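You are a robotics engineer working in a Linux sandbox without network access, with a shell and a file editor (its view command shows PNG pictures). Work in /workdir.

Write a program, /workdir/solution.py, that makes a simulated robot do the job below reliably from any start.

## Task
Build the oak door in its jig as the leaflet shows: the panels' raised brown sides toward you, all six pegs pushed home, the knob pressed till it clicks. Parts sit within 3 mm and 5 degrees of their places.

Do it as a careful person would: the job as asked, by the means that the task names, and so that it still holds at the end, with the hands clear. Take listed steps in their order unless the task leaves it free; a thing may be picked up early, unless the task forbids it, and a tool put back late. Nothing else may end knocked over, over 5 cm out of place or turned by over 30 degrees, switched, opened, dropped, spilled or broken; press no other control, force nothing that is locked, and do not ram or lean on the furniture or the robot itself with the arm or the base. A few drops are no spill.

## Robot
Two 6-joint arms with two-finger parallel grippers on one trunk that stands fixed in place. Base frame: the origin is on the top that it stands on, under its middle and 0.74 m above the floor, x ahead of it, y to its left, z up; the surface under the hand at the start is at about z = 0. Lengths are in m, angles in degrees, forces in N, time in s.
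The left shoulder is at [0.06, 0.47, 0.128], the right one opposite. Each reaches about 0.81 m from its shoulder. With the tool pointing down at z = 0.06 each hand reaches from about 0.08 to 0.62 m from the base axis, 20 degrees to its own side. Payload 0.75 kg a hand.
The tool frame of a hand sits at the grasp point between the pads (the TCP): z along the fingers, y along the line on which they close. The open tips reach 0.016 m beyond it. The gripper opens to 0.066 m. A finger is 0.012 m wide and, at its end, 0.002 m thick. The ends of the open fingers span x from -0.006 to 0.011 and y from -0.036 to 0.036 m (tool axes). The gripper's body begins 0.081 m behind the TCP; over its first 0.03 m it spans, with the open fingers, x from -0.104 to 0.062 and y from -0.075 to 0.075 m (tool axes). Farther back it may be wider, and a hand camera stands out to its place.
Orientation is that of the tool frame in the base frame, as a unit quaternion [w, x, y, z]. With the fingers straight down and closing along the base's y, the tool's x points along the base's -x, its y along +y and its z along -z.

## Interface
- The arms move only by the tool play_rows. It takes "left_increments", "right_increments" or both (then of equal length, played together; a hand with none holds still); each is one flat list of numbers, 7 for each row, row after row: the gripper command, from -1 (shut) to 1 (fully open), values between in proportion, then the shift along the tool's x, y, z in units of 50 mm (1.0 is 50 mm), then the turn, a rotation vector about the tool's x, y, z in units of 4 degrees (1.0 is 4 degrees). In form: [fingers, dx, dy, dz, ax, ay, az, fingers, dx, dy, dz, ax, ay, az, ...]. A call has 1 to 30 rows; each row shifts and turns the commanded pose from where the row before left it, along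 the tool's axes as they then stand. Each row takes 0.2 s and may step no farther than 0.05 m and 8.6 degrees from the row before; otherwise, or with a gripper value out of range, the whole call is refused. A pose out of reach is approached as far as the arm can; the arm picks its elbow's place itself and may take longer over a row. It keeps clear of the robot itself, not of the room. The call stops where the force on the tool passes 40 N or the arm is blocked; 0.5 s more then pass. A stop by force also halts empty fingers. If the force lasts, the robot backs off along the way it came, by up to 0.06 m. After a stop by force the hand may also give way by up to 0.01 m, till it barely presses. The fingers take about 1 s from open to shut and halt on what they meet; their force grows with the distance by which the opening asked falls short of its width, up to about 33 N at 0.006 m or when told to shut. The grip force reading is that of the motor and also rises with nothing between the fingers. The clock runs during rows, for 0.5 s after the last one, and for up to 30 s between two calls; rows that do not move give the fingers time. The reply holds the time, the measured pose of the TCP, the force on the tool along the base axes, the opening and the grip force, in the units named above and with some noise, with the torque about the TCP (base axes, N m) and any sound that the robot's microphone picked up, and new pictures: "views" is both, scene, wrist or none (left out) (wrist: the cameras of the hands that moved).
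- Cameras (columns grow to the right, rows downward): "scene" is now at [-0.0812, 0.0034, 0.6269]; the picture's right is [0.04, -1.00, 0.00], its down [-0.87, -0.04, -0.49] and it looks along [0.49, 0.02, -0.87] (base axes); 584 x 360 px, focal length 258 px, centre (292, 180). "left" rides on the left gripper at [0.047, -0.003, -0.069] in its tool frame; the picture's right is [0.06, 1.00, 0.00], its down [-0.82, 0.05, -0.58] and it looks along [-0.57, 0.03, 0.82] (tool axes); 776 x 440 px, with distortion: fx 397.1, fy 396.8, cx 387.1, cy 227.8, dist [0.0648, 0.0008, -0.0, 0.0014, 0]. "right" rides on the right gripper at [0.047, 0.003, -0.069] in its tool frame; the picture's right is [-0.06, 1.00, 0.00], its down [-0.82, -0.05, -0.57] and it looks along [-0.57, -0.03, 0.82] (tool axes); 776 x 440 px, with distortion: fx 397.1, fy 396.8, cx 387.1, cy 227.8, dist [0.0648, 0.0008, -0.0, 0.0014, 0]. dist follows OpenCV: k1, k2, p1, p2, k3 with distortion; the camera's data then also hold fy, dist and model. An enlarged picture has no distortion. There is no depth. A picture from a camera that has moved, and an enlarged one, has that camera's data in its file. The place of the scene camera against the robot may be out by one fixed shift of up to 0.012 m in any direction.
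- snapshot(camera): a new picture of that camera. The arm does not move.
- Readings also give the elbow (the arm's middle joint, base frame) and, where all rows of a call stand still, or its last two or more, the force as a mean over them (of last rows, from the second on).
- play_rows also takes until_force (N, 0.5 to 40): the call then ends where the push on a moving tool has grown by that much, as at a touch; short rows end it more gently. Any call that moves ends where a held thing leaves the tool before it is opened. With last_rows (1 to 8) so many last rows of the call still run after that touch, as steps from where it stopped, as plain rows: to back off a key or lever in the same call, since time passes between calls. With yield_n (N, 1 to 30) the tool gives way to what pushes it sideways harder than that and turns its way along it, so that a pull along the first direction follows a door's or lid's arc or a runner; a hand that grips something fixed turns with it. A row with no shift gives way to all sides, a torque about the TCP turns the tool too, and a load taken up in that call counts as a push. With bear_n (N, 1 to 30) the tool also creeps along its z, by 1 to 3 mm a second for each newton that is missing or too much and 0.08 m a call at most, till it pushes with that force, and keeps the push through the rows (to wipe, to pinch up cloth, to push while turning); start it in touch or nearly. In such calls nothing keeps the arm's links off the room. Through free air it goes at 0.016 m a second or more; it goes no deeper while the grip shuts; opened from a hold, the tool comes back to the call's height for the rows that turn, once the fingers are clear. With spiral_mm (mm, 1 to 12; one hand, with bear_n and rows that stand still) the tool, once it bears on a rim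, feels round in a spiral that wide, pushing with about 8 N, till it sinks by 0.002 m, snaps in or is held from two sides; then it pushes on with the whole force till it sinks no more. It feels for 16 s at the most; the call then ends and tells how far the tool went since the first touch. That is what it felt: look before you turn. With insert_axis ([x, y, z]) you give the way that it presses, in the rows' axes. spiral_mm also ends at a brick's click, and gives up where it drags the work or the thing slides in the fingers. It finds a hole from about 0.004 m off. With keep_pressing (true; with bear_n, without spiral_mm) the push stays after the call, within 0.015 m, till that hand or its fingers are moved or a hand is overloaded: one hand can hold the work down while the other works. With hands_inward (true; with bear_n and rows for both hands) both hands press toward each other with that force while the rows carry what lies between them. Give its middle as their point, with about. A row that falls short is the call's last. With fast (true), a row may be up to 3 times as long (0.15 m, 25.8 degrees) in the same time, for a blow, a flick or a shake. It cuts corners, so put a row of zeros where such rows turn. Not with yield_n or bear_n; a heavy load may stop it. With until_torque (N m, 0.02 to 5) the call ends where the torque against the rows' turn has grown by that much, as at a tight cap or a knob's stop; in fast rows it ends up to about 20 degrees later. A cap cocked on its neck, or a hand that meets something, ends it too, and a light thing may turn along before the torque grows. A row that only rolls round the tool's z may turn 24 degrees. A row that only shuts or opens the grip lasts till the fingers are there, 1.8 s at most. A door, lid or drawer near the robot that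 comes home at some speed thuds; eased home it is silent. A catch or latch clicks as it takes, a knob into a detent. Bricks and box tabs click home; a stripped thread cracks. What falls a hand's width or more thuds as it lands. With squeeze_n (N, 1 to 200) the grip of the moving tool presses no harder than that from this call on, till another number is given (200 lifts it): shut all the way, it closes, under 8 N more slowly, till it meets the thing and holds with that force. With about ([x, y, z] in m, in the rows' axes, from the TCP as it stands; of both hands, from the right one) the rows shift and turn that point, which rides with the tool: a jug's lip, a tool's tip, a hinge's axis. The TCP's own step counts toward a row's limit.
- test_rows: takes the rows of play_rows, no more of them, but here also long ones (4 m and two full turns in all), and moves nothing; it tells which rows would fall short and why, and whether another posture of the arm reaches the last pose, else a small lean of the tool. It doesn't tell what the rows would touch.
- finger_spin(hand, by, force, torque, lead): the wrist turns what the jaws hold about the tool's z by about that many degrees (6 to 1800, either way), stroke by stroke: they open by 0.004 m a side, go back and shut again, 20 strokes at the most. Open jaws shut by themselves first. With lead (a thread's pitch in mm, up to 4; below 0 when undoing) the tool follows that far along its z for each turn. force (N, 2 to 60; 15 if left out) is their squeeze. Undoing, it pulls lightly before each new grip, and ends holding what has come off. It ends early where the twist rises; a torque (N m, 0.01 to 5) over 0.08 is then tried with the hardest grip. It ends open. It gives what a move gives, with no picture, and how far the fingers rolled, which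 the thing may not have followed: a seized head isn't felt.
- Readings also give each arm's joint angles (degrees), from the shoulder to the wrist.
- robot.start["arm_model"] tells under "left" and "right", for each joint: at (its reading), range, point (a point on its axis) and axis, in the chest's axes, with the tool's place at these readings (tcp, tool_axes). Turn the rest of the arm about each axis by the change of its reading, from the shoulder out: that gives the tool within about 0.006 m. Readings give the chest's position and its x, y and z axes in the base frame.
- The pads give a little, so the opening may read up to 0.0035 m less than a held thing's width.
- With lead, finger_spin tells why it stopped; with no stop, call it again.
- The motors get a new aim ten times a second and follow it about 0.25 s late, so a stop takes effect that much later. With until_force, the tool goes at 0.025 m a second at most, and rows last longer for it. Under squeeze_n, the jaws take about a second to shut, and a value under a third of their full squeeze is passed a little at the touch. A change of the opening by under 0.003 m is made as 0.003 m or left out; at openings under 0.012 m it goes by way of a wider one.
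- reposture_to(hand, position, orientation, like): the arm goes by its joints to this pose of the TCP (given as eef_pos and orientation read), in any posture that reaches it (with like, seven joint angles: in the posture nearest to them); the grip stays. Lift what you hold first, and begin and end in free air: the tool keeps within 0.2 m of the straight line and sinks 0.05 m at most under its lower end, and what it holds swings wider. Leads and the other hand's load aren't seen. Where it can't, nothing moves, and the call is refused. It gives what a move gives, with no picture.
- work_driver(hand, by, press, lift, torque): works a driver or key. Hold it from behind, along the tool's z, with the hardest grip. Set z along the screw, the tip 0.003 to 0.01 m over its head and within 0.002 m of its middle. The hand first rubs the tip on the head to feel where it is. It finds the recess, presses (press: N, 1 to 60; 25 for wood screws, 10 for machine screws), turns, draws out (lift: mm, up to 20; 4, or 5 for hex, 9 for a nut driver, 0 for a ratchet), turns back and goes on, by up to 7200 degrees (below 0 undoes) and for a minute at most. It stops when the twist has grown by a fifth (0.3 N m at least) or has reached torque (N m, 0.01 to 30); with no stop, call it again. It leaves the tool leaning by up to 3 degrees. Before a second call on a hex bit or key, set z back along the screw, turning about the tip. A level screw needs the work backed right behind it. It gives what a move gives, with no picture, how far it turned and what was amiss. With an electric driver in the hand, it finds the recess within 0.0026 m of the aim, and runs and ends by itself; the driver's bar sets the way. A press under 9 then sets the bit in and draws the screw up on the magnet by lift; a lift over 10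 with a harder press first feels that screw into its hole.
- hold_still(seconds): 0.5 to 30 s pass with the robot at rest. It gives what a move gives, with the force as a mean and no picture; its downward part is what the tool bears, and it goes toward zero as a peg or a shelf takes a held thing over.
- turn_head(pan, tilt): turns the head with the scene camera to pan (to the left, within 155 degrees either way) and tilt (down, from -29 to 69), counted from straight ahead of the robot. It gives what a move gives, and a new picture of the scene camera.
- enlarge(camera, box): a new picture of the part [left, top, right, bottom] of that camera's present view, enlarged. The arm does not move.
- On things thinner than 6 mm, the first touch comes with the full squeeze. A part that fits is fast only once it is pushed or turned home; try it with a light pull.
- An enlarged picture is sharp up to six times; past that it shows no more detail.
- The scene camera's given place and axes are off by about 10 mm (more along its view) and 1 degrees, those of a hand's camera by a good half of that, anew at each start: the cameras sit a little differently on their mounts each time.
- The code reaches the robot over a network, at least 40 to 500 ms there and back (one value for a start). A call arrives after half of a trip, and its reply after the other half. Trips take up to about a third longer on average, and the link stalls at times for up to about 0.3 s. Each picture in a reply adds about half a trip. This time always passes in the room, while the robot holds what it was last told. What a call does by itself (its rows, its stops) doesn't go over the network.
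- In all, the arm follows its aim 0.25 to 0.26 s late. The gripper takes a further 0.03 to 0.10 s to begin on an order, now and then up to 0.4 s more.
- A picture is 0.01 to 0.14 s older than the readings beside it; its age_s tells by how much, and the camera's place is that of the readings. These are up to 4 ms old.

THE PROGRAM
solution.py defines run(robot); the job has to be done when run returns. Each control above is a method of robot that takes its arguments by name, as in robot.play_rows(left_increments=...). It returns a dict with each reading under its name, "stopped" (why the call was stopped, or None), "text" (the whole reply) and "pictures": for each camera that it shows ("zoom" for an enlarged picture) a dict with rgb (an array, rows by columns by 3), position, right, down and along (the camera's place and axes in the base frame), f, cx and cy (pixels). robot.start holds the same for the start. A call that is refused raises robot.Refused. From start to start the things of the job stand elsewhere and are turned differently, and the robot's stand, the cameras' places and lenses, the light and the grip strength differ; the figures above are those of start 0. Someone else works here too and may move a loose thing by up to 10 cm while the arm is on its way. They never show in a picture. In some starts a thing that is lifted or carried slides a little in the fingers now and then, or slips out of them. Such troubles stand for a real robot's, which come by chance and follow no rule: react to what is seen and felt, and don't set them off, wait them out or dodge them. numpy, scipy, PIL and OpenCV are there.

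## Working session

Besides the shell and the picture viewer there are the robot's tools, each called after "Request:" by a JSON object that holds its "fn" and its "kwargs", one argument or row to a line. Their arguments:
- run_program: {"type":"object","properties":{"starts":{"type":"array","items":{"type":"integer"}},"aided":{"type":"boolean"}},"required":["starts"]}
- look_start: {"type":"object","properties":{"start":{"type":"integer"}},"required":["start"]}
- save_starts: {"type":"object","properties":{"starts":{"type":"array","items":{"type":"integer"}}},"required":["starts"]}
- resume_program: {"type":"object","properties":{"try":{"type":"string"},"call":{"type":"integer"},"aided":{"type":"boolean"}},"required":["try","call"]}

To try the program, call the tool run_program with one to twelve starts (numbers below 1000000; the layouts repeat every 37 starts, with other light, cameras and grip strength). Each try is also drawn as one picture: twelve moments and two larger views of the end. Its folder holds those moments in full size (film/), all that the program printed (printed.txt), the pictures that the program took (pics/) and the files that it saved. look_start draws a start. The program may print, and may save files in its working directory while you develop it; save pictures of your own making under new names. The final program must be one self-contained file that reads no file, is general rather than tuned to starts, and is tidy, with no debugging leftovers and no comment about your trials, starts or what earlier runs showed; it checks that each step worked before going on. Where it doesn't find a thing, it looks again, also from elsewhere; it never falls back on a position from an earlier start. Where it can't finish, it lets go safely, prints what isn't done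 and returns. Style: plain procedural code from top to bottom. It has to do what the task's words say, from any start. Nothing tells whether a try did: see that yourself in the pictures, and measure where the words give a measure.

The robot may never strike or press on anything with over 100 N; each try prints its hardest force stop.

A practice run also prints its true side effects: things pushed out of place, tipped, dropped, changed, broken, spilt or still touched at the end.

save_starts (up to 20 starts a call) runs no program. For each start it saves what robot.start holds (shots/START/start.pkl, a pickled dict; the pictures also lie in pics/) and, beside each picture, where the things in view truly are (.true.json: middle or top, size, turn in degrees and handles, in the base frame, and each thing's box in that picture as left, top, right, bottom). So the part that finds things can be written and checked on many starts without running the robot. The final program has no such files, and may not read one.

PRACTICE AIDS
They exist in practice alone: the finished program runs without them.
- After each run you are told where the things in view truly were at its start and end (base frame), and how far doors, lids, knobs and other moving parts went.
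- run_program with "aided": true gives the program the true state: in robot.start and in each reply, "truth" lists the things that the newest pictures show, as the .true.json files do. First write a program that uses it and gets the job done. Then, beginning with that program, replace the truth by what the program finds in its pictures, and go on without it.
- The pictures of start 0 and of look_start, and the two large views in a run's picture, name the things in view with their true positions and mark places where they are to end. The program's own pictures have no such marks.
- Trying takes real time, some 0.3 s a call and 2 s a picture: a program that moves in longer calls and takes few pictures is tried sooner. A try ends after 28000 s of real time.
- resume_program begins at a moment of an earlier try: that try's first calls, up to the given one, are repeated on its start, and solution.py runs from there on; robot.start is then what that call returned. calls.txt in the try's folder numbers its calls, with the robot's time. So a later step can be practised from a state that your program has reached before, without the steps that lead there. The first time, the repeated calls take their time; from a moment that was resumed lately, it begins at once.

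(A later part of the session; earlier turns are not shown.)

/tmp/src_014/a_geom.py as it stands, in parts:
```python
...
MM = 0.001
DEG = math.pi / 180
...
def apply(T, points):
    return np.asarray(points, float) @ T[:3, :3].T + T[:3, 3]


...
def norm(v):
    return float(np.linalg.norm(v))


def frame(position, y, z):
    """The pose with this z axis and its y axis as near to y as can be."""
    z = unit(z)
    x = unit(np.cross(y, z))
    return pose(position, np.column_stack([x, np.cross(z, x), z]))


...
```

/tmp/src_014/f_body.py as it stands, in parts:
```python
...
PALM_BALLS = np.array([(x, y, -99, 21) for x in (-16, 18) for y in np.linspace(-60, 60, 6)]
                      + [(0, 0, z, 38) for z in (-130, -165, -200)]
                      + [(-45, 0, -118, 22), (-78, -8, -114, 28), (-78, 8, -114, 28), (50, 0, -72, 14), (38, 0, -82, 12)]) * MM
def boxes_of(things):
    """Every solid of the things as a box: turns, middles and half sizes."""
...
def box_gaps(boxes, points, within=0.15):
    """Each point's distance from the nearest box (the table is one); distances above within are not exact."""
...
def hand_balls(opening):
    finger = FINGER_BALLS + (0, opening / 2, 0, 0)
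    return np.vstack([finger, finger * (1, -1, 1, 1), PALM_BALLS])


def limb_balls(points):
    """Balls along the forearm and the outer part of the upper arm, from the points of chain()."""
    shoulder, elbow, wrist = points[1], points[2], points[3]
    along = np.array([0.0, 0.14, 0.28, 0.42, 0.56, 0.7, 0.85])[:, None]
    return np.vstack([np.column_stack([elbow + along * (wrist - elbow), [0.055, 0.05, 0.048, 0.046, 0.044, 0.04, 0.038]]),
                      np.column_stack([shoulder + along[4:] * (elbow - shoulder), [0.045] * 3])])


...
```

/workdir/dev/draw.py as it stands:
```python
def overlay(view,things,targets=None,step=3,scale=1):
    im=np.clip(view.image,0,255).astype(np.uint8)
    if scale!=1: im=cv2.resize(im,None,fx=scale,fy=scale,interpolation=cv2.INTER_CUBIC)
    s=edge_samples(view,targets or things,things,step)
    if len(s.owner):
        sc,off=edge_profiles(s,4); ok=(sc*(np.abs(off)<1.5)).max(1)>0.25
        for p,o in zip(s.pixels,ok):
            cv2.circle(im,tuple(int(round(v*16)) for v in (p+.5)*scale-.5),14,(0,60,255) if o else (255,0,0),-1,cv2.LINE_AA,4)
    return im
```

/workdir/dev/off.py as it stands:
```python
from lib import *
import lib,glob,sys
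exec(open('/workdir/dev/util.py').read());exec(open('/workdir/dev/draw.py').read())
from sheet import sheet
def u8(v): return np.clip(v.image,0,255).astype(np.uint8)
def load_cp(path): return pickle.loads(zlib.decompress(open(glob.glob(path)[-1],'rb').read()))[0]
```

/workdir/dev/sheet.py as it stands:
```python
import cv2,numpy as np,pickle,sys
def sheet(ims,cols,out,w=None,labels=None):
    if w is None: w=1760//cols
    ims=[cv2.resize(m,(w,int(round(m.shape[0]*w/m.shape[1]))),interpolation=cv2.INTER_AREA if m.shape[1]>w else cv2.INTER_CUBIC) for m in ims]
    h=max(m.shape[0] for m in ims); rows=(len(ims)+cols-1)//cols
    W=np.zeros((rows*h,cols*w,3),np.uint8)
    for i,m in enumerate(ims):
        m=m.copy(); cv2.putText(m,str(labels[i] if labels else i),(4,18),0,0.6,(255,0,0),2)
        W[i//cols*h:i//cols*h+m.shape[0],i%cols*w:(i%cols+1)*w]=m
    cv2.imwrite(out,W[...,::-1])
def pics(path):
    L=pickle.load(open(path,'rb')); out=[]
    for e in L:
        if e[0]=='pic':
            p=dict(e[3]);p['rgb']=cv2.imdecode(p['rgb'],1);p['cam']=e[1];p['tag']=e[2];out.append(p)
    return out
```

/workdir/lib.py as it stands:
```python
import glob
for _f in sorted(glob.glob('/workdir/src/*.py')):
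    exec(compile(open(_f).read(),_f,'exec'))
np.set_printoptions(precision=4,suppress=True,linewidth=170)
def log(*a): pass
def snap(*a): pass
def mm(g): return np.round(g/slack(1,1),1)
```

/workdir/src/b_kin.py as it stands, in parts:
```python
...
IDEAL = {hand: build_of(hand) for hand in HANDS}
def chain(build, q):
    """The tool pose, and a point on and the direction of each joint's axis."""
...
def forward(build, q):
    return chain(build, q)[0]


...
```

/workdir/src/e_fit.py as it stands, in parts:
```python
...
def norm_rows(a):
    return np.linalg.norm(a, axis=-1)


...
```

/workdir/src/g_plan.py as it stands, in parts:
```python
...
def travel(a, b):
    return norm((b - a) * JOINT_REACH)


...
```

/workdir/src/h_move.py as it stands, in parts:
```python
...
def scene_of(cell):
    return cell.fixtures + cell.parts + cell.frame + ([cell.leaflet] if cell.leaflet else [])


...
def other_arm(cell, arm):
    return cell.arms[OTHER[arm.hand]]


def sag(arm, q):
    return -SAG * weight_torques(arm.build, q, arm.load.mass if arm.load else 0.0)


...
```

```bash
cd /workdir; awk -F/ '$1>=542 && $1<=558' runs/028_start18/log.txt | cut -c1-130; ./py 200 - <<'E'
from off import *
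cell=load_cp('runs/028_start22/cp_setback_770*');arm=cell.arms['left']
def report(arm,q):
    B=hand_balls(0.0);T,points,_=chain(arm.build,q);L=limb_balls(points);ends=apply(T,B[:,:3]);out=[]
    for t in scene_of(cell)+other_arm(cell,arm).parts:
        bx=Record(**{k:v[1:] for k,v in vars(boxes_of([t])).items()})
        g=box_gaps(bx,ends,0.1)-B[:,3];l=box_gaps(bx,L[:,:3],0.2)-L[:,3]
        if min(g.min(),l.min())<0.035: out.append((t.name,round(g.min()/MM),(B[g.argmin()]/MM).astype(int).tolist(),round(l.min()/MM)))
    print(np.round(q/DEG,1),np.round(T[:3,3]/MM),'table',round((ends[:,2]-B[:,3]).min()/MM),round((L[:,2]-L[:,3]).min()/MM),out)
goal=np.array([-92.13,28.43,111.63,86.59,56.38,8.43])*DEG
report(arm,goal);report(arm,arm.q)
M=pickle.load(open('runs/028_start22/moves.pkl','rb'))
for m in M:
    if 765<=m[0]<=770: print(m[0],np.round(m[3]/DEG,1),np.round(m[5],1))
M=pickle.load(open('runs/028_start18/moves.pkl','rb'))
cell=load_cp('runs/028_start18/cp_setback_558*');arm=cell.arms['left']
for m in M:
    if 551<=m[0]<=558 or 578<=m[0]<=584: print(m[0],np.round(m[3]/DEG,1),np.round(forward(arm.build,m[3])[:3,3]/MM,1),np.round(m[5],1))
E
```

```text
542/1088 PLAN peg 1 left hole False 3.52 grip 1 [-10 0 0] tool z [0.54 -0.82 0.22]
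547/1105   fit peg 1 0.97 0.91 60 [0.3 0.2 -0.5 -0 -0.7 -0.2] sd [0.2 0.3 0.7 0 1.7 1.4]
549/1108   fit peg 1 0.93 0.88 61 [0 -0.1 -0.1 0 -0 -0.1] sd [0.1 0.2 0.3 0 0.8 0.8]
551/1111   fit peg 1 0.91 0.83 69 [-0.2 -0 -0 -0 -0.4 -0.2] sd [0.1 0.2 0.3 0 0.8 0.7]
551/1111   at grip [0.1 -0.8 -0.3 -0.1 -0.5 0.1]
553/1115   shut 13.3
558/1127 SETBACK the peg 1 won't come out
[-92.1  28.4 111.6  86.6  56.4   8.4] [226.  34.  43.] table 6 131 [('jig', 23, [-1, -1, 15, 1], 208), ('peg 4', 19, [7, 1, 15, 1], 145), ('post', 22, [-78, -8, -114, 28], 70)]
[-93.   23.4 110.4  82.   58.   13. ] [220.  32.  81.] table 46 166 []
769 [-93.   23.4 110.3  81.9  58.1  12.9] [-0.2  2.1  2.4  0.  -0.1  0.2]
554 [-69.7   5.5 132.9  51.4  54.5  77.8] [277.3 250.8  38.2] [ 7.9 -1.1  0.9 -0.1  0.4  0.1]
555 [-69.7   5.5 132.9  51.5  54.6  77.8] [277.2 250.9  38.3] [ 7.4 -3.7  1.1  0.   0.3  0.4]
556 [-65.5   7.  130.9  52.5  52.7  81.9] [300.  250.3  37.2] [-0.5 -1.1  0.8  0.1 -0.   0.1]
558 [-69.1   3.  130.   48.3  58.1  84.6] [281.4 245.6  61.1] [-0.8  0.6 -1.3  0.   0.   0. ]
581 [-73.3  14.3 124.7  48.4  68.4  84.3] [272.6 246.1  35.7] [ 5.7 -7.4  0.1  0.2 -0.2  0.3]
```

```bash
cd /workdir; ./py 300 - <<'E'
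from off import *
cell=load_cp('runs/028_start22/cp_setback_770*')
post=Record(**{k:v[1:] for k,v in vars(boxes_of([cell.frame[0]])).items()})
rows=[]
for d in sorted(glob.glob('runs/02[3478]_start*')):
    M=pickle.load(open(d+'/moves.pkl','rb'))
    for m in M:
        a=Record(build=IDEAL[m[1]],load=Record(mass=m[6]));c=m[4][-1]-sag(a,m[4][-1])
        T=forward(IDEAL[m[1]],c)
        if norm(T[:2,3])>0.4: continue
        P=apply(T,PALM_BALLS[:,:3]);g=box_gaps(post,P,0.3)-PALM_BALLS[:,3]
        if g.min()<0.032: rows.append((int(g.argmin()),round(g.min()/MM),round(travel(c,m[3])/MM),round(P[g.argmin(),2]/MM),d[5:].replace('start',''),m[0]))
import collections
by=collections.defaultdict(list)
for r in rows: by[r[0]].append(r)
for k,l in sorted(by.items()):
    print(k,(PALM_BALLS[k]/MM).astype(int),' '.join('%d:%d%s'%(r[1],r[2],'*z%d(%s)'%(r[3],r[4]) if r[2]>13 else '') for r in sorted(l,key=lambda r:r[1])[:60]))
E
```

```text
0 [-16 -60 -99  21] 13:4 14:2 14:4 15:3 15:3 15:7 15:4 16:6 16:4 27:4 27:4 28:3 28:9 31:3 32:2
5 [-16  60 -99  21] -4:7 -1:18*z115(024_17) -1:31*z106(024_17) 0:5 0:21*z153(024_17) 1:3 2:3 13:3 13:4 13:4 17:1 23:4 24:4 24:2 24:4 24:5 24:2 24:12 25:3 25:3 25:3 25:4 25:5 25:3 25:3 26:7 29:8 31:2 31:6 32:3 32:2 32:1
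6 [ 18 -60 -99  21] 10:9 13:3 13:2 14:4 14:2 14:2 14:3 15:5 15:3 15:6 16:4 17:4 17:2 17:11 18:3 18:2 20:4 21:3 21:5 22:7 22:7 23:9 23:7 23:6 23:8 25:5 27:21*z151(024_17)
11 [ 18  60 -99  21] -2:8 -1:3 -1:4 0:7 7:5 7:7 10:4 11:4 11:5 15:5 15:3 16:5 22:4 22:4 24:4 24:2 25:3 25:3 26:4 27:9 27:7 27:8 27:21*z139(024_17) 27:13 27:5 28:8 28:2 28:4 28:10 29:7 29:6 30:8 32:4
14 [   0    0 -200   38] -11:2 -7:10 -6:10 -4:12 -4:4 -4:7 -3:11 0:4 1:11 2:8 4:11 4:3 5:3 5:4 5:6 5:4 6:4 6:5 6:2 6:6 6:7 6:2 7:0 7:5 8:10 8:7 9:2 9:5 10:4 10:7 10:8 10:7 10:5 10:5 10:2 11:7 11:4 11:11 12:4 13:8 14:8 14:10 14:1 14:4 14:10 14:11 14:3 15:3 15:3 15:4 16:3 16:4 16:5 16:4 16:3 16:6 16:10 16:10 16:5 16:2
16 [ -78   -8 -114   28] 9:70*z36(028_22) 15:24*z36(027_13) 16:17*z37(027_13) 17:18*z39(027_13) 22:19*z54(027_13) 24:29*z91(027_13) 25:13 26:28*z51(027_13) 26:26*z51(027_13) 26:27*z51(027_13) 27:4 27:4 29:3 30:4 30:2 30:4 31:4 31:2 32:30*z68(027_13) 32:4
17 [ -78    8 -114   28] 9:7 9:9 9:5 10:6 10:6 10:9 10:6 10:6 18:4 19:1 21:6 21:6 21:9 21:8 24:7 25:4 26:3 26:6 26:6 30:4 30:4 31:4 31:5
```

```bash
cd /workdir; ./py 300 - <<'E'
from off import *
rows=[];B=hand_balls(0.04)
for d in sorted(glob.glob('runs/02[3478]_start*')):
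    M=pickle.load(open(d+'/moves.pkl','rb'))
    for m in M:
        a=Record(build=IDEAL[m[1]],load=Record(mass=m[6]));c=m[4][-1]-sag(a,m[4][-1])
        T=forward(IDEAL[m[1]],c)
        if norm(T[:2,3])>0.4: continue
        def gp(T):
            P=apply(T,B[:,:3]);return norm_rows(np.maximum(np.abs(P)-(0.042,0.042,0.014),0))-B[:,3]
        g=gp(T);k=g.argmin()
        if g.min()<0.055: rows.append((round(g.min()/MM),round(gp(forward(IDEAL[m[1]],m[3])).min()/MM),int(B[k,0]/MM),int(B[k,2]/MM),round(travel(c,m[3])/MM),d[5:].replace('start',''),m[0]))
for r in sorted(rows)[:45]: print(*r,sep=' ',end=' | ')
E
```

```text
9 38 -78 -114 70 028_22 769 | 15 20 -78 -114 24 027_13 746 | 16 18 -78 -114 17 027_13 745 | 17 18 -78 -114 18 027_13 744 | 18 17 -78 -114 4 028_7 774 | 18 30 10 -19 31 024_17 93 | 19 18 -78 -114 1 028_7 787 | 21 24 -78 -114 8 027_6 898 | 22 30 -78 -114 19 027_13 742 | 23 30 9 -11 18 024_17 92 | 24 26 -78 -114 7 027_6 881 | 25 28 -78 -114 13 027_13 741 | 25 29 -78 -114 13 027_13 740 | 26 28 -78 -114 6 027_6 883 | 26 28 -78 -114 6 027_6 884 | 26 37 -78 -114 26 027_13 775 | 26 38 -78 -114 27 027_13 776 | 26 39 -78 -114 28 027_13 774 | 27 28 -78 -114 3 024_0 1006 | 27 28 -78 -114 3 024_0 1007 | 27 28 -78 -114 3 024_0 1008 | 27 28 -78 -114 4 027_13 1570 | 27 28 -78 -114 4 027_13 1571 | 28 32 10 -19 8 024_35 225 | 29 28 -78 -114 3 028_27 813 | 30 29 -78 -114 2 028_27 802 | 30 29 -78 -114 4 027_11 629 | 30 29 -78 -114 4 028_27 830 | 30 30 -78 -114 4 028_27 788 | 30 31 -78 -114 4 027_6 885 | 31 30 -78 -114 2 028_30 762 | 31 31 -78 -114 4 028_30 747 | 31 32 -78 -114 4 024_0 832 | 31 34 9 -11 4 024_35 224 | 32 33 -78 -114 4 027_11 643 | 32 33 -78 -114 4 027_13 1568 | 32 34 -78 -114 6 024_0 819 | 33 32 -78 -114 4 028_7 777 | 33 34 -78 -114 8 023_24 691 | 34 33 -78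 -114 2 028_27 791 | 34 34 -78 -114 2 028_27 792 | 34 34 -78 -114 5 027_6 886 | 34 35 8 7 5 024_17 89 | 35 35 4 -11 7 024_17 847 | 35 49 -78 -114 25 027_13 772 | 
```

```bash
cd /workdir && wc -l src/*.py && cat src/o_door.py src/z_main.py
```

```text
    74 src/a_geom.py
   108 src/b_kin.py
    74 src/c_shapes.py
   103 src/d_kit.py
   244 src/e_fit.py
    86 src/f_body.py
   131 src/g_plan.py
   287 src/h_move.py
   204 src/i_see.py
   124 src/j_survey.py
   312 src/k_seek.py
   306 src/l_grip.py
   285 src/m_take.py
   227 src/n_seat.py
   183 src/o_door.py
    89 src/z_main.py
  2837 total


# ---------------------------------------------------------------- the door

def lower_pose(cell):
    """Where the plain stile is, or is to be."""
    return place(cell.lower) if cell.lower.done else place(cell.jig) @ pose((0, 0, 0.0345))


def door_axes(cell):
    """The plain stile's middle with the jig's axes."""
    return pose(lower_pose(cell)[:3, 3], place(cell.jig)[:3, :3])


def free_seats(parts, seats):
    return [seat for seat in seats if not any(p.done and norm(place(p)[:3, 3] - seat.poses[0][:3, 3]) < 0.02 for p in parts)]


def seats_for(cell, part):
    """The seats that are open to the part."""
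    D = door_axes(cell)
    if part is cell.lower:
        return [seat_of("jig", [D, D @ HALF_TURNS[2]], -EZ, (44, 32, 24))]
    if part.kind == "rail":
        seats = [seat_of("mortise", [D @ pose((0, end * RAIL_PITCH, 0.085)) @ S for S in [np.eye(4)] + HALF_TURNS
                                     if end == 0 or S[1, 1] * part.grooves[0] == -end], -EZ, (40, 28, 21.5), mates=[cell.lower])
                 for end in ((0,) if len(part.grooves) == 2 else (-1, 1))]
        return free_seats(cell.rails, seats)
    if part.kind == "panel":
        seats = [seat_of("bay", [D @ pose((0, y, 0.085))], -EZ, (175, 133, 30), mates=cell.rails) for y in BAYS[::-1]]
        return free_seats(cell.panels, seats)[:1]
    if part is cell.upper:
        return [seat_of("top", [D @ pose((0, 0, 0.17))], -EZ, (40, 28, 21.5), mates=cell.rails + cell.panels)]
    U = pose(place(cell.upper)[:3, 3], D[:3, :3])
    if part.kind == "peg":
        seats = [seat_of("hole", [T @ pose((-0.0095, end * RAIL_PITCH, z))], EX, (36, 24, 11), worth - end, [stile] + cell.rails, play)
                 for T, z, stile, worth, play in ((D, 0.0055, cell.lower, 0.5, 0.002), (U, -0.0055, cell.upper, 0.0, 0.012))
                 for end in (-1, 0, 1)]
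        return free_seats(cell.pegs, seats)
    return [seat_of("hole", [U @ pose((-0.0095, -0.08, 0.0025))], EX, (23, 11, 4), 0.0, [cell.upper] + cell.rails, 0.012)]


def lies_on(upper, lower):
    """Whether lifting the lower part would meet the upper one."""
    boxes, points = boxes_of([upper]), apply(place(lower), surface_points(lower.shape, 0.004))
    boxes.middles[0, 2] = -2
    return min(box_gaps(boxes, points + h * EZ, 0.02).min() for h in (0.006, 0.012, 0.02, 0.03)) < -1.5 * MM


def rests_on_table(rail):
    """Whether the rail lies flat on the table, or stands on its edge there."""
    T = place(rail)
    return T[2, 3] < (0.025 if abs(T[2, 1]) > 0.99 else 0.0125)


def clear_the_way(cell):
    """Lay aside, topmost first, each rail that is in the way or would be out of reach once the others stand."""
    D = door_axes(cell)
    ghosts = [thing("", PLAIN_STILE, D)] + [thing("", RAILS[()], D @ pose((0, end * RAIL_PITCH, 0.085))) for end in (-1, 0, 1)]
    settled = []
    for _ in range(9):
        loose = [r for r in cell.rails if not r.done and all(r is not s for s in settled)]
        if not loose:
            return
        park_free_arms(cell)
        loose.sort(key=lambda r: (r is not cell.arms["left"].load and r is not cell.arms["right"].load,
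                                  any(lies_on(other, r) for other in loose if other is not r), -place(r)[2, 3]))
        for rail in loose:
            seats = seats_for(cell, rail)
            aside = not rests_on_table(rail) or (not cell.lower.done and lies_on(rail, cell.lower))
            cell.ghosts = ghosts
            plan = None if aside else best_plan(cell, rail, seats)
            if plan and plan.put.seat.name != "table":
                settled.append(rail)
                break
            cell.ghosts = []
            takes = direct_plans(cell, rail, [])[0]
            cell.ghosts = ghosts
            plan = table_plan(cell, rail, takes, direct_plans(cell, rail, seats)[1])
            cell.ghosts = []
            if plan:
                carry_out(cell, rail, plan)
                if rail.lost:
                    raise Setback("the %s has moved" % rail.name)
                break
        cell.ghosts = []


def steps_of(cell):
    return [[cell.lower], cell.rails, cell.panels, [cell.upper], cell.pegs, [cell.knob]]


def next_part(cell):
    """Of the first step that isn't done: the part that is in a hand, or else the one that has failed least."""
    if holder_of(cell, cell.knob):
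        return cell.knob
    for group in steps_of(cell):
        waiting = [part for part in group if not part.done]
        if waiting:
            return min(waiting, key=lambda part: (holder_of(cell, part) is None, part.misses))
    return None


def built_in(cell, part):
    """Whether a later part holds this one in its seat."""
    later = {"rail": [cell.upper], "panel": [cell.upper], "stile": cell.rails if part is cell.lower else cell.pegs}
    return any(p.done for p in later.get(part.kind, []))


def leeway(part):
    """How far from home a seated part may be."""
    return (1.8 if part.kind == "peg" and part.pokes < 3 else 2.5) * MM


def check_seats(cell):
    """Look whether the seated parts that could come out are still home, from the head and if need be from close by."""
    for part in [p for p in cell.parts if p.done and not built_in(cell, p)]:
        before, views = place(part), [head_look(cell, part.home[:3, 3], head_zoom(part))]
        left = seated_fit(cell, part, views)
        put(part, before)
        if left is None or left > leeway(part):
            part.steady = False
            views = [frozen(views[0])] + look_round(cell, apply(before, part.skin), [], 2)
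            if best_views(part, scene_of(cell), views, 1, 7):
                left = seated_fit(cell, part, views)
                part.done = left is not None and left < leeway(part)
                part.lost, part.rest = left is None, before
            part.steady = part.done
            park_free_arms(cell)


def check_loose(cell, views):
    """Look whether the parts that wait their turn are still where they were."""
    for part in [p for p in cell.parts if not (p.done or p.lost or is_round(p) or holder_of(cell, p))]:
        before, chosen = place(part), best_views(part, scene_of(cell), views, 2, 10)
        if chosen and (not refit(cell, part, chosen, 1.5, 1.5) or apart(part, before, place(part)) > 0.005):
            part.lost, part.rest = True, place(part)
        put(part, before)


def forget_lost(cell):
    """Take the parts whose place isn't known out of the model, noting where they were last. Gives them."""
    lost = [part for part in cell.parts if part.lost]
    for part in lost:
        part.last = place(part)[:3, 3] if place(part)[2, 3] > -0.5 else part.last
        put(part, NOWHERE)
    return lost


def find_lost(cell, views):
    """Find each part whose place isn't known."""
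    lost = forget_lost(cell)
    for part in lost:
        alike = [part] + [other for other in lost if other is not part and other.kind == part.kind != "stile"]
        guesses = [T for other in alike for T in (other.rest, other.home) if T is not None and T[2, 3] > 0]
        part.lost = not find_loose(cell, part, views, part.last, guesses)
        part.grooves, cell.cleared = (), False
    if any(part.lost for part in lost):
        raise Setback("the %s is nowhere to be seen" % next(part.name for part in lost if part.lost))
    rails = [rail for rail in cell.rails if not rail.grooves]
    if rails:
        read_grooves(cell, rails, views)


def recover(cell):
    """After a setback: make sure of what the hands hold, and find again whatever has moved."""
    for arm in cell.arms.values():
        if arm.load:
            set_fingers(cell, arm, 0)
            if not holds(arm):
                unload(arm, True)
        if arm.load is None and arm.opening < 0.01:
            set_fingers(cell, arm, 0.025)
    forget_lost(cell)
    for arm in sorted(cell.arms.values(), key=lambda arm: arm.load is not None):
        park(cell, arm)
        if arm.load and not (sight_load(cell, arm) or search_hand(cell, arm)):
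            set_down(cell, arm)
            park(cell, arm)
    check_seats(cell)
    views = [frozen(v) for v in table_views(cell)]
    check_loose(cell, views)
    find_lost(cell, views)


# ---------------------------------------------------------------- the job

def survey(cell):
    """Find the kit, learn the arms' errors on it, and find the parts."""
    for arm in cell.arms.values():
        draw_back(cell, arm)
    for pan, tilt in ((0, 56), (0, 50), (0, 62), (12, 56), (-12, 56)):
        cell.head = node(camera_pose(cell.robot.turn_head(pan=pan, tilt=tilt)["pictures"]["scene"]))
        overview = head_view(cell)
        found, views = find_kit(cell, overview)
        if found:
            break
    else:
        raise Setback("the jig is nowhere to be seen")
    find_leaflet(cell, overview, views)
    fill_racks(cell)
    log("kit", cell.kit.local[:3, 3] / MM, "leaflet", cell.leaflet.local[:3, 3] / MM)
    views = [frozen(v) for v in views]
    for arm in cell.arms.values():
        views += calibrate(cell, arm)
        park(cell, arm)
    for part in cell.parts:
        chosen = best_views(part, scene_of(cell), views, 5)
        seen = chosen and refit(cell, part, chosen, 6 if part.kind == "stile" else 1.5, 1)
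        part.lost = part.kind == "stile" and not seen
    for k in range(3):
        cell.rails.append(new_part(cell, "rail", "rail %d" % (k + 1), RAILS[()], 0.07, NOWHERE))
        cell.rails[-1].lost = True
    find_lost(cell, views)


def build_door(cell):
    """Seat the parts in their order. After a setback, look what has happened and go on from there."""
    setbacks, checked = 0, False
    while setbacks < 7:
        try:
            if setbacks or any(part.lost for part in cell.parts):
                recover(cell)
            part = next_part(cell)
            if not checked and (part is None or part is cell.knob):
                park_free_arms(cell)
                check_seats(cell)
                checked = True
                continue
            if part is None:
                return
            checked = False
            for arm in cell.arms.values():
                if arm.load and arm.load is not part:
                    empty_hand(cell, arm)
            if not cell.cleared and (part is cell.lower or part.kind == "rail"):
                clear_the_way(cell)
                cell.cleared = True
            seat_part(cell, part, seats_for(cell, part))
            setbacks = 0
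            lift_bars(cell)
        except Setback as setback:
            log("SETBACK", setback)
            print("Setback:", setback)
            setbacks += 1


def empty_hand(cell, arm):
    """Lay down what the hand still holds, and draw the arm back."""
    if arm.load:
        plan = table_plan(cell, arm.load, *direct_plans(cell, arm.load, []))
        if plan:
            lay_down(cell, arm, plan.put.pose)
        else:
            set_down(cell, arm)
    park(cell, arm)


def run(robot):
    cell = new_cell(robot)
    try:
        survey(cell)
        build_door(cell)
    except Setback as setback:
        print("Setback:", setback)
    for arm in cell.arms.values():
        try:
            empty_hand(cell, arm)
        except Setback as setback:
            print("Setback:", setback)
    undone = [part.name for part in cell.parts if not part.done] if cell.parts else ["the whole door"]
    print("Not done: " + ", ".join(undone) if undone else "The door is built.")
```

```bash
cd /workdir && cat src/m_take.py
```

```text
# ---------------------------------------------------------------- taking a part and carrying it

def fit_part(cell, part, views, spread):
    """Fit the part near where it is thought to be. Gives how well the views then bear it out, from 0 to 1."""
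    size = norm(part.shape.high - part.shape.low)
    before = part.local
    spread = spread * ((1, 1, 1, 0, 1, 1) if is_round(part) else 1)
    swing = spread[:3].max() + spread[3:].max() * min(size, 0.12) / 4
    reach = int(np.clip(max(2 * swing * v.f / norm(place(v.camera)[:3, 3] - place(part)[:3, 3]) for v in views), 8, 70))
    result = fit(views, [part], scene_of(cell), [(part, spread)], (reach, 20, 8, 4) if reach > 36 else (reach, 8, 4),
                 3 if is_round(part) else 6)
    log("  fit", part.name, round(result.overall, 2), round(result.weakest, 2), result.total, mm(gap(before, part.local)), "sd", mm(np.sqrt(np.diag(result.covariance))))
    return min(result.overall, 0.35 + result.weakest) if result.total >= 20 else 0.0


def locate(cell, part, views, close, wide):
    """Fit the part within the close spread and, where that doesn't convince, the wide one. Unless made out, it stays put."""
    before = part.local
    best = fit_part(cell, part, views, close), part.local
    if best[0] < (0.5 if is_round(part) else 0.6):
        part.local = before
        fit_part(cell, part, views, wide)
        second = fit_part(cell, part, views, close), part.local
        best = second if second[0] > best[0] + 0.08 else best
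    part.local = best[1] if best[0] > 0.42 else before
    return best[0] > 0.42


def best_fit(cell, part, views, starts, spread, least=0.42):
    """Fit the part from each of the poses on, and keep the best. Unless made out, it stays put."""
    best = least, place(part), False
    for T in starts:
        if best[0] < 0.88:
            put(part, T)
            best = max(best, (fit_part(cell, part, views, spread), place(part), True), key=lambda fitted: fitted[0])
    put(part, best[1])
    return best[2]


def refit(cell, part, views, shift, turn):
    """Locate a resting part, which is least likely to be off in height."""
    upright = np.abs(place(part)[2, :3]) > 0.9
    return locate(cell, part, views, *[slack(np.where(upright, shift / 3, shift) * k, turn * k) for k in (1, 2.5)])


def hold_slack(arm, shift, turn):
    """How far the load may have moved in the fingers: hardly along their line, and mostly round it."""
    along = np.arange(3) == arm.hold.closing
    return slack(np.where(along, min(shift / 2.5, 0.8), shift), np.where(along, turn, min(turn / 2.5, 1.6)))


def unload(arm, lost):
    part, arm.load = arm.load, None
    if part and part.parent is arm.tool:
        attach(part, None)
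        part.lost, part.rest = lost, part.rest if lost else place(part)


def holds(arm):
    return abs(arm.opening - arm.hold.width + 1.0 * MM) < 4.5 * MM


def check_hold(arm):
    if arm.load and not holds(arm):
        name = arm.load.name
        unload(arm, True)
        raise Setback("the %s is not between the fingers" % name)


def head_zoom(part):
    return {"stile": 2.0, "rail": 3.3, "panel": 3.0}.get(part.kind, 6.0)


def sight_load(cell, arm, mates=None, shift=2.0, turn=4.0, nose=None):
    """Find the load in the hand; with mates, as it lies against them and the fixtures, and most closely at its nose."""
    check_hold(arm)
    part, views = arm.load, [look(cell, arm)]
    if not is_round(part):
        views.append(head_look(cell, place(part)[:3, 3] - 0.04 * EZ, head_zoom(part)) if nose is None
                     else head_look(cell, nose, 1.5 * head_zoom(part)))
    seen = locate(cell, part, views, hold_slack(arm, shift, turn), hold_slack(arm, 7, 14))
    if seen and mates is not None:
        W = arm.wrist.local
        free = [(arm.wrist, slack(0.6, 0.15)), (part, hold_slack(arm, 0.8, 1.5))]
        fit(views, [part] + mates + cell.fixtures, scene_of(cell), free, (5, 4), 5)
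        T = place(part)
        log("  wrist", mm(gap(W, arm.wrist.local)))
        arm.wrist.local = W
        put(part, T)
    snap(views, cell)
    return seen


def search_hand(cell, arm):
    """Find a load that has swung far round in the fingers."""
    part, T = arm.load, place(arm.load)
    views = [look(cell, arm), head_look(cell, place(arm.tool)[:3, 3], head_zoom(part))]
    starts = [turned_about(T, apply(T, arm.hold.middle), place(arm.tool)[:3, 1] * side * angle * DEG)
              for angle in range(15, 130, 15) for side in (-1, 1)]
    seen = best_fit(cell, part, views, starts, hold_slack(arm, 3, 8), 0.6)
    snap(views, cell)
    log("SEARCH hand", seen, mm(gap(T, place(part))))
    return seen


def shut_on(cell, arm, part, g):
    set_fingers(cell, arm, 0)
    log("  shut", arm.opening / MM)
    arm.hold = g
    if not holds(arm):
        part.lost = holder_of(cell, part) is None
        let_go(cell, arm, part, g.opening)
        raise Setback("the fingers don't get hold of the %s" % part.name)
    T = inv(place(arm.tool)) @ place(part)
    line = T[:3, g.closing] * np.sign(T[1, g.closing])
    middle = apply(T, g.middle)
    T = shifted(turned_about(T, middle, np.cross(line, EY)), -middle[1] * EY)
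    arm.load, part.parent, part.local, part.steady = part, arm.tool, T, False


def reach_in(cell, arm, part, g, likeness):
    """Bring the open fingers round the part, looking at it on the way."""
    arm.grip, expected = 2 * g.opening / OPEN - 1, place(part)
    goal = posture(arm.build, backed(expected @ likeness @ g.pose, stand_off(part)))
    if goal is None:
        raise Setback("the %s is out of reach" % part.name)
    travel_to(cell, arm, goal)
    for back in (stand_off(part), 0.02, 0):
        if back < stand_off(part):
            T = backed(place(part) @ likeness @ g.pose, back)
            slide(cell, arm, T, free=back > 0)
            home_in(cell, arm, T, apply(T, TIP), miss_weights(0.04), 1.5 * MM, 2)
        views = [look(cell, arm)]
        if part.kind in ("panel", "stile"):
            views.append(head_look(cell, place(part)[:3, 3], head_zoom(part)))
        seen = refit(cell, part, views, *((2.5, 2.5) if back == stand_off(part) else (1.0, 1.0)))
        astray = norm(gap(place(arm.tool), backed(place(part) @ likeness @ g.pose, back))[:3]) > (0.012 if back else 0.004)
        if astray or not seen:
            snap(views, cell)
            part.lost = not seen and holder_of(cell, part) is None
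            if apart(part, expected, place(part)) < 0.005:
                arm.barred.append(arm.q)
            slide(cell, arm, backed(place(arm.tool), stand_off(part) - back), free=False)
            raise Setback("the fingers don't find the %s where it was" % part.name)
    snap(views, cell)
    log("  at grip", mm(gap(place(arm.tool), place(part) @ likeness @ g.pose)))


def take(cell, arm, part, g, likeness, share=1.0):
    """Grip the part and bring it that share of its way out; where it won't come, put it back."""
    part.rest = place(part)
    reach_in(cell, arm, part, g, likeness)
    put(part, place(part) @ likeness)
    shift = way_out(cell, part) * share
    shut_on(cell, arm, part, g)
    begin, short = place(arm.tool), 0.0
    for _ in range(2):
        short = slide(cell, arm, shifted(begin, shift), 0.008, free=False, boost=short)
        if (shift - gap(begin, place(arm.tool))[:3]) @ unit(shift) < (8 if shift[2] > 0.01 else 4) * MM:
            return sight_load(cell, arm)
    arm.barred.append(arm.q)
    slide(cell, arm, begin, 0.006, free=False)
    let_go(cell, arm, part)
    raise Setback("the %s won't come out" % part.name)


def draw_forward(cell, part, plan):
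    """Draw a peg partly out of its rack, where the plan has no safe grip for it. Tells whether that was done."""
    if part.kind != "peg" or holder_of(cell, part) or (plan and plan.take.merit > -1):
        return False
    shift, part.grips = way_out(cell, part), GRIPS["peg"] + PEG_END_GRIPS
    found = [(taking, arm, part.grips[k]) for arm in cell.arms.values() if norm(shift * (1, 1, 0)) > 0.024
             for k, taking in takings(cell, arm, part, place(part), 0.38 * shift, range(len(part.grips))).items()
             if plan is None or taking.merit > plan.take.merit + 0.5]
    if found:
        taking, arm, g = max(found, key=lambda choice: choice[0].merit)
        log("PLAN draw", part.name, taking.merit, g.middle / MM)
        take(cell, arm, part, g, taking.likeness, 0.38)
        let_go(cell, arm, part)
        refit(cell, part, [look(cell, arm)], 2, 3)
    return bool(found)


def tool_for(arm, P):
    """The tool's pose at which its load is at P."""
    return P @ inv(arm.load.local)


def carry_to(cell, arm, P, mates=None):
    part, before = arm.load, arm.load.local
    goal = posture(arm.build, tool_for(arm, P))
    if goal is None:
        raise Setback("the %s can't be brought to its place with this hold" % part.name)
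    travel_to(cell, arm, goal)
    if not sight_load(cell, arm, mates):
        raise Setback("the %s can't be made out in the hand" % part.name)
    if norm(gap(before, part.local)[3:]) > 12 * DEG:
        raise Setback("the %s has turned in the fingers" % part.name)


def let_go(cell, arm, part, opening=None):
    """Open the fingers, just a little unless told otherwise, and draw them back."""
    set_fingers(cell, arm, opening or min(arm.hold.opening, arm.hold.width + 0.01))
    unload(arm, False)
    slide(cell, arm, backed(place(arm.tool), stand_off(part) * 0.7), free=False)


def lay_down(cell, arm, P):
    part = arm.load
    carry_to(cell, arm, shifted(P, 0.025 * EZ))
    slide(cell, arm, tool_for(arm, shifted(P, 0.004 * EZ)), 0.008)
    slide(cell, arm, tool_for(arm, shifted(P, -0.001 * EZ)), 0.003, free=False)
    let_go(cell, arm, part)
    put(part, P)
    view = look(cell, arm)
    part.lost = not refit(cell, part, [view], 3, 5)
    snap([view], cell)


def set_down(cell, arm):
    """Put the load on a free piece of the table, as flat as its hold allows, and leave it to be found again."""
    part, space, choices = arm.load, space_for(cell, arm, opening=arm.hold.opening), []
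    faces = [rot_y(angle * DEG) @ part.local[:3, :3] for angle in range(120, 241, 15)]
    for room in (0.02, 0.045):
        for seat in table_seats(cell, part, 150, faces, room):
            T = tool_for(arm, seat.poses[0])
            T[2, 3] = max(T[2, 3] + 0.003, TIP[2] + 0.005)
            merit = approach_merit(arm, space, T, 0.04, 0.04 * EZ)
            if merit is not None:
                choices.append((merit + room / 0.02 - 3 * norm(T[:2, 3] - (0.25, 0)) - seat.poses[0][2, 3] / 0.015, T))
    if not choices:
        raise Setback("there is no free place for the %s" % part.name)
    T = max(choices, key=lambda choice: choice[0])[1]
    log("PLAN set down", part.name, T[:3, 3] / MM)
    travel_to(cell, arm, posture(arm.build, backed(T, 0.04)))
    try:
        slide(cell, arm, backed(T, -0.002), 0.004, free=False)
    finally:
        let_go(cell, arm, part, arm.hold.opening)
        part.lost = True


def pass_on(cell, giver, plan):
    part, taker = giver.load, other_arm(cell, giver)
    carry_to(cell, giver, plan.meeting)
    reach_in(cell, taker, part, plan.second, np.eye(4))
    shut_on(cell, taker, part, plan.second)
    set_fingers(cell, giver, giver.hold.opening)
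    giver.load = None
    slide(cell, giver, backed(place(giver.tool), stand_off(part)), free=False)
    park(cell, giver)
    sight_load(cell, taker)


def best_plan(cell, part, seats):
    """The best way to get the part toward a seat: straight there, or by way of the table or the other hand."""
    takes, puts = direct_plans(cell, part, seats)
    (merit, k), hand = max(((best_pair(takes[hand], puts[hand]), hand) for hand in HANDS), key=lambda pair: pair[0][0])
    plans = []
    if k is not None:
        plans.append(Record(merit=merit + 2, arm=cell.arms[hand], grip=part.grips[k], take=takes[hand][k], put=puts[hand][k], meeting=None))
    if merit < max([p.merit for found in puts.values() for p in found.values()], default=0) - 1.2:
        plans.append(None if part.kind == "panel" else table_plan(cell, part, takes, puts))
        plans.append(passing_plan(cell, part, takes, puts) if part.kind in ("panel", "stile") else None)
    return max((p for p in plans if p), key=lambda p: p.merit, default=None)


def carry_out(cell, part, plan):
    """Gives the arm that then holds the part, if it is not laid down."""
    log("PLAN", part.name, plan.arm.hand, plan.put.seat.name, plan.meeting is not None, plan.merit, "grip", plan.grip.closing, plan.grip.middle / MM, "tool z", (plan.put.pose @ plan.grip.pose)[:3, 2])
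    if plan.arm.load is not part:
        take(cell, plan.arm, part, plan.grip, plan.take.likeness)
    if plan.meeting is not None:
        pass_on(cell, plan.arm, plan)
    elif plan.put.seat.name == "table":
        lay_down(cell, plan.arm, plan.put.pose)
    return holder_of(cell, part)


def park_free_arms(cell):
    for arm in cell.arms.values():
        if arm.load is None:
            park(cell, arm)
```

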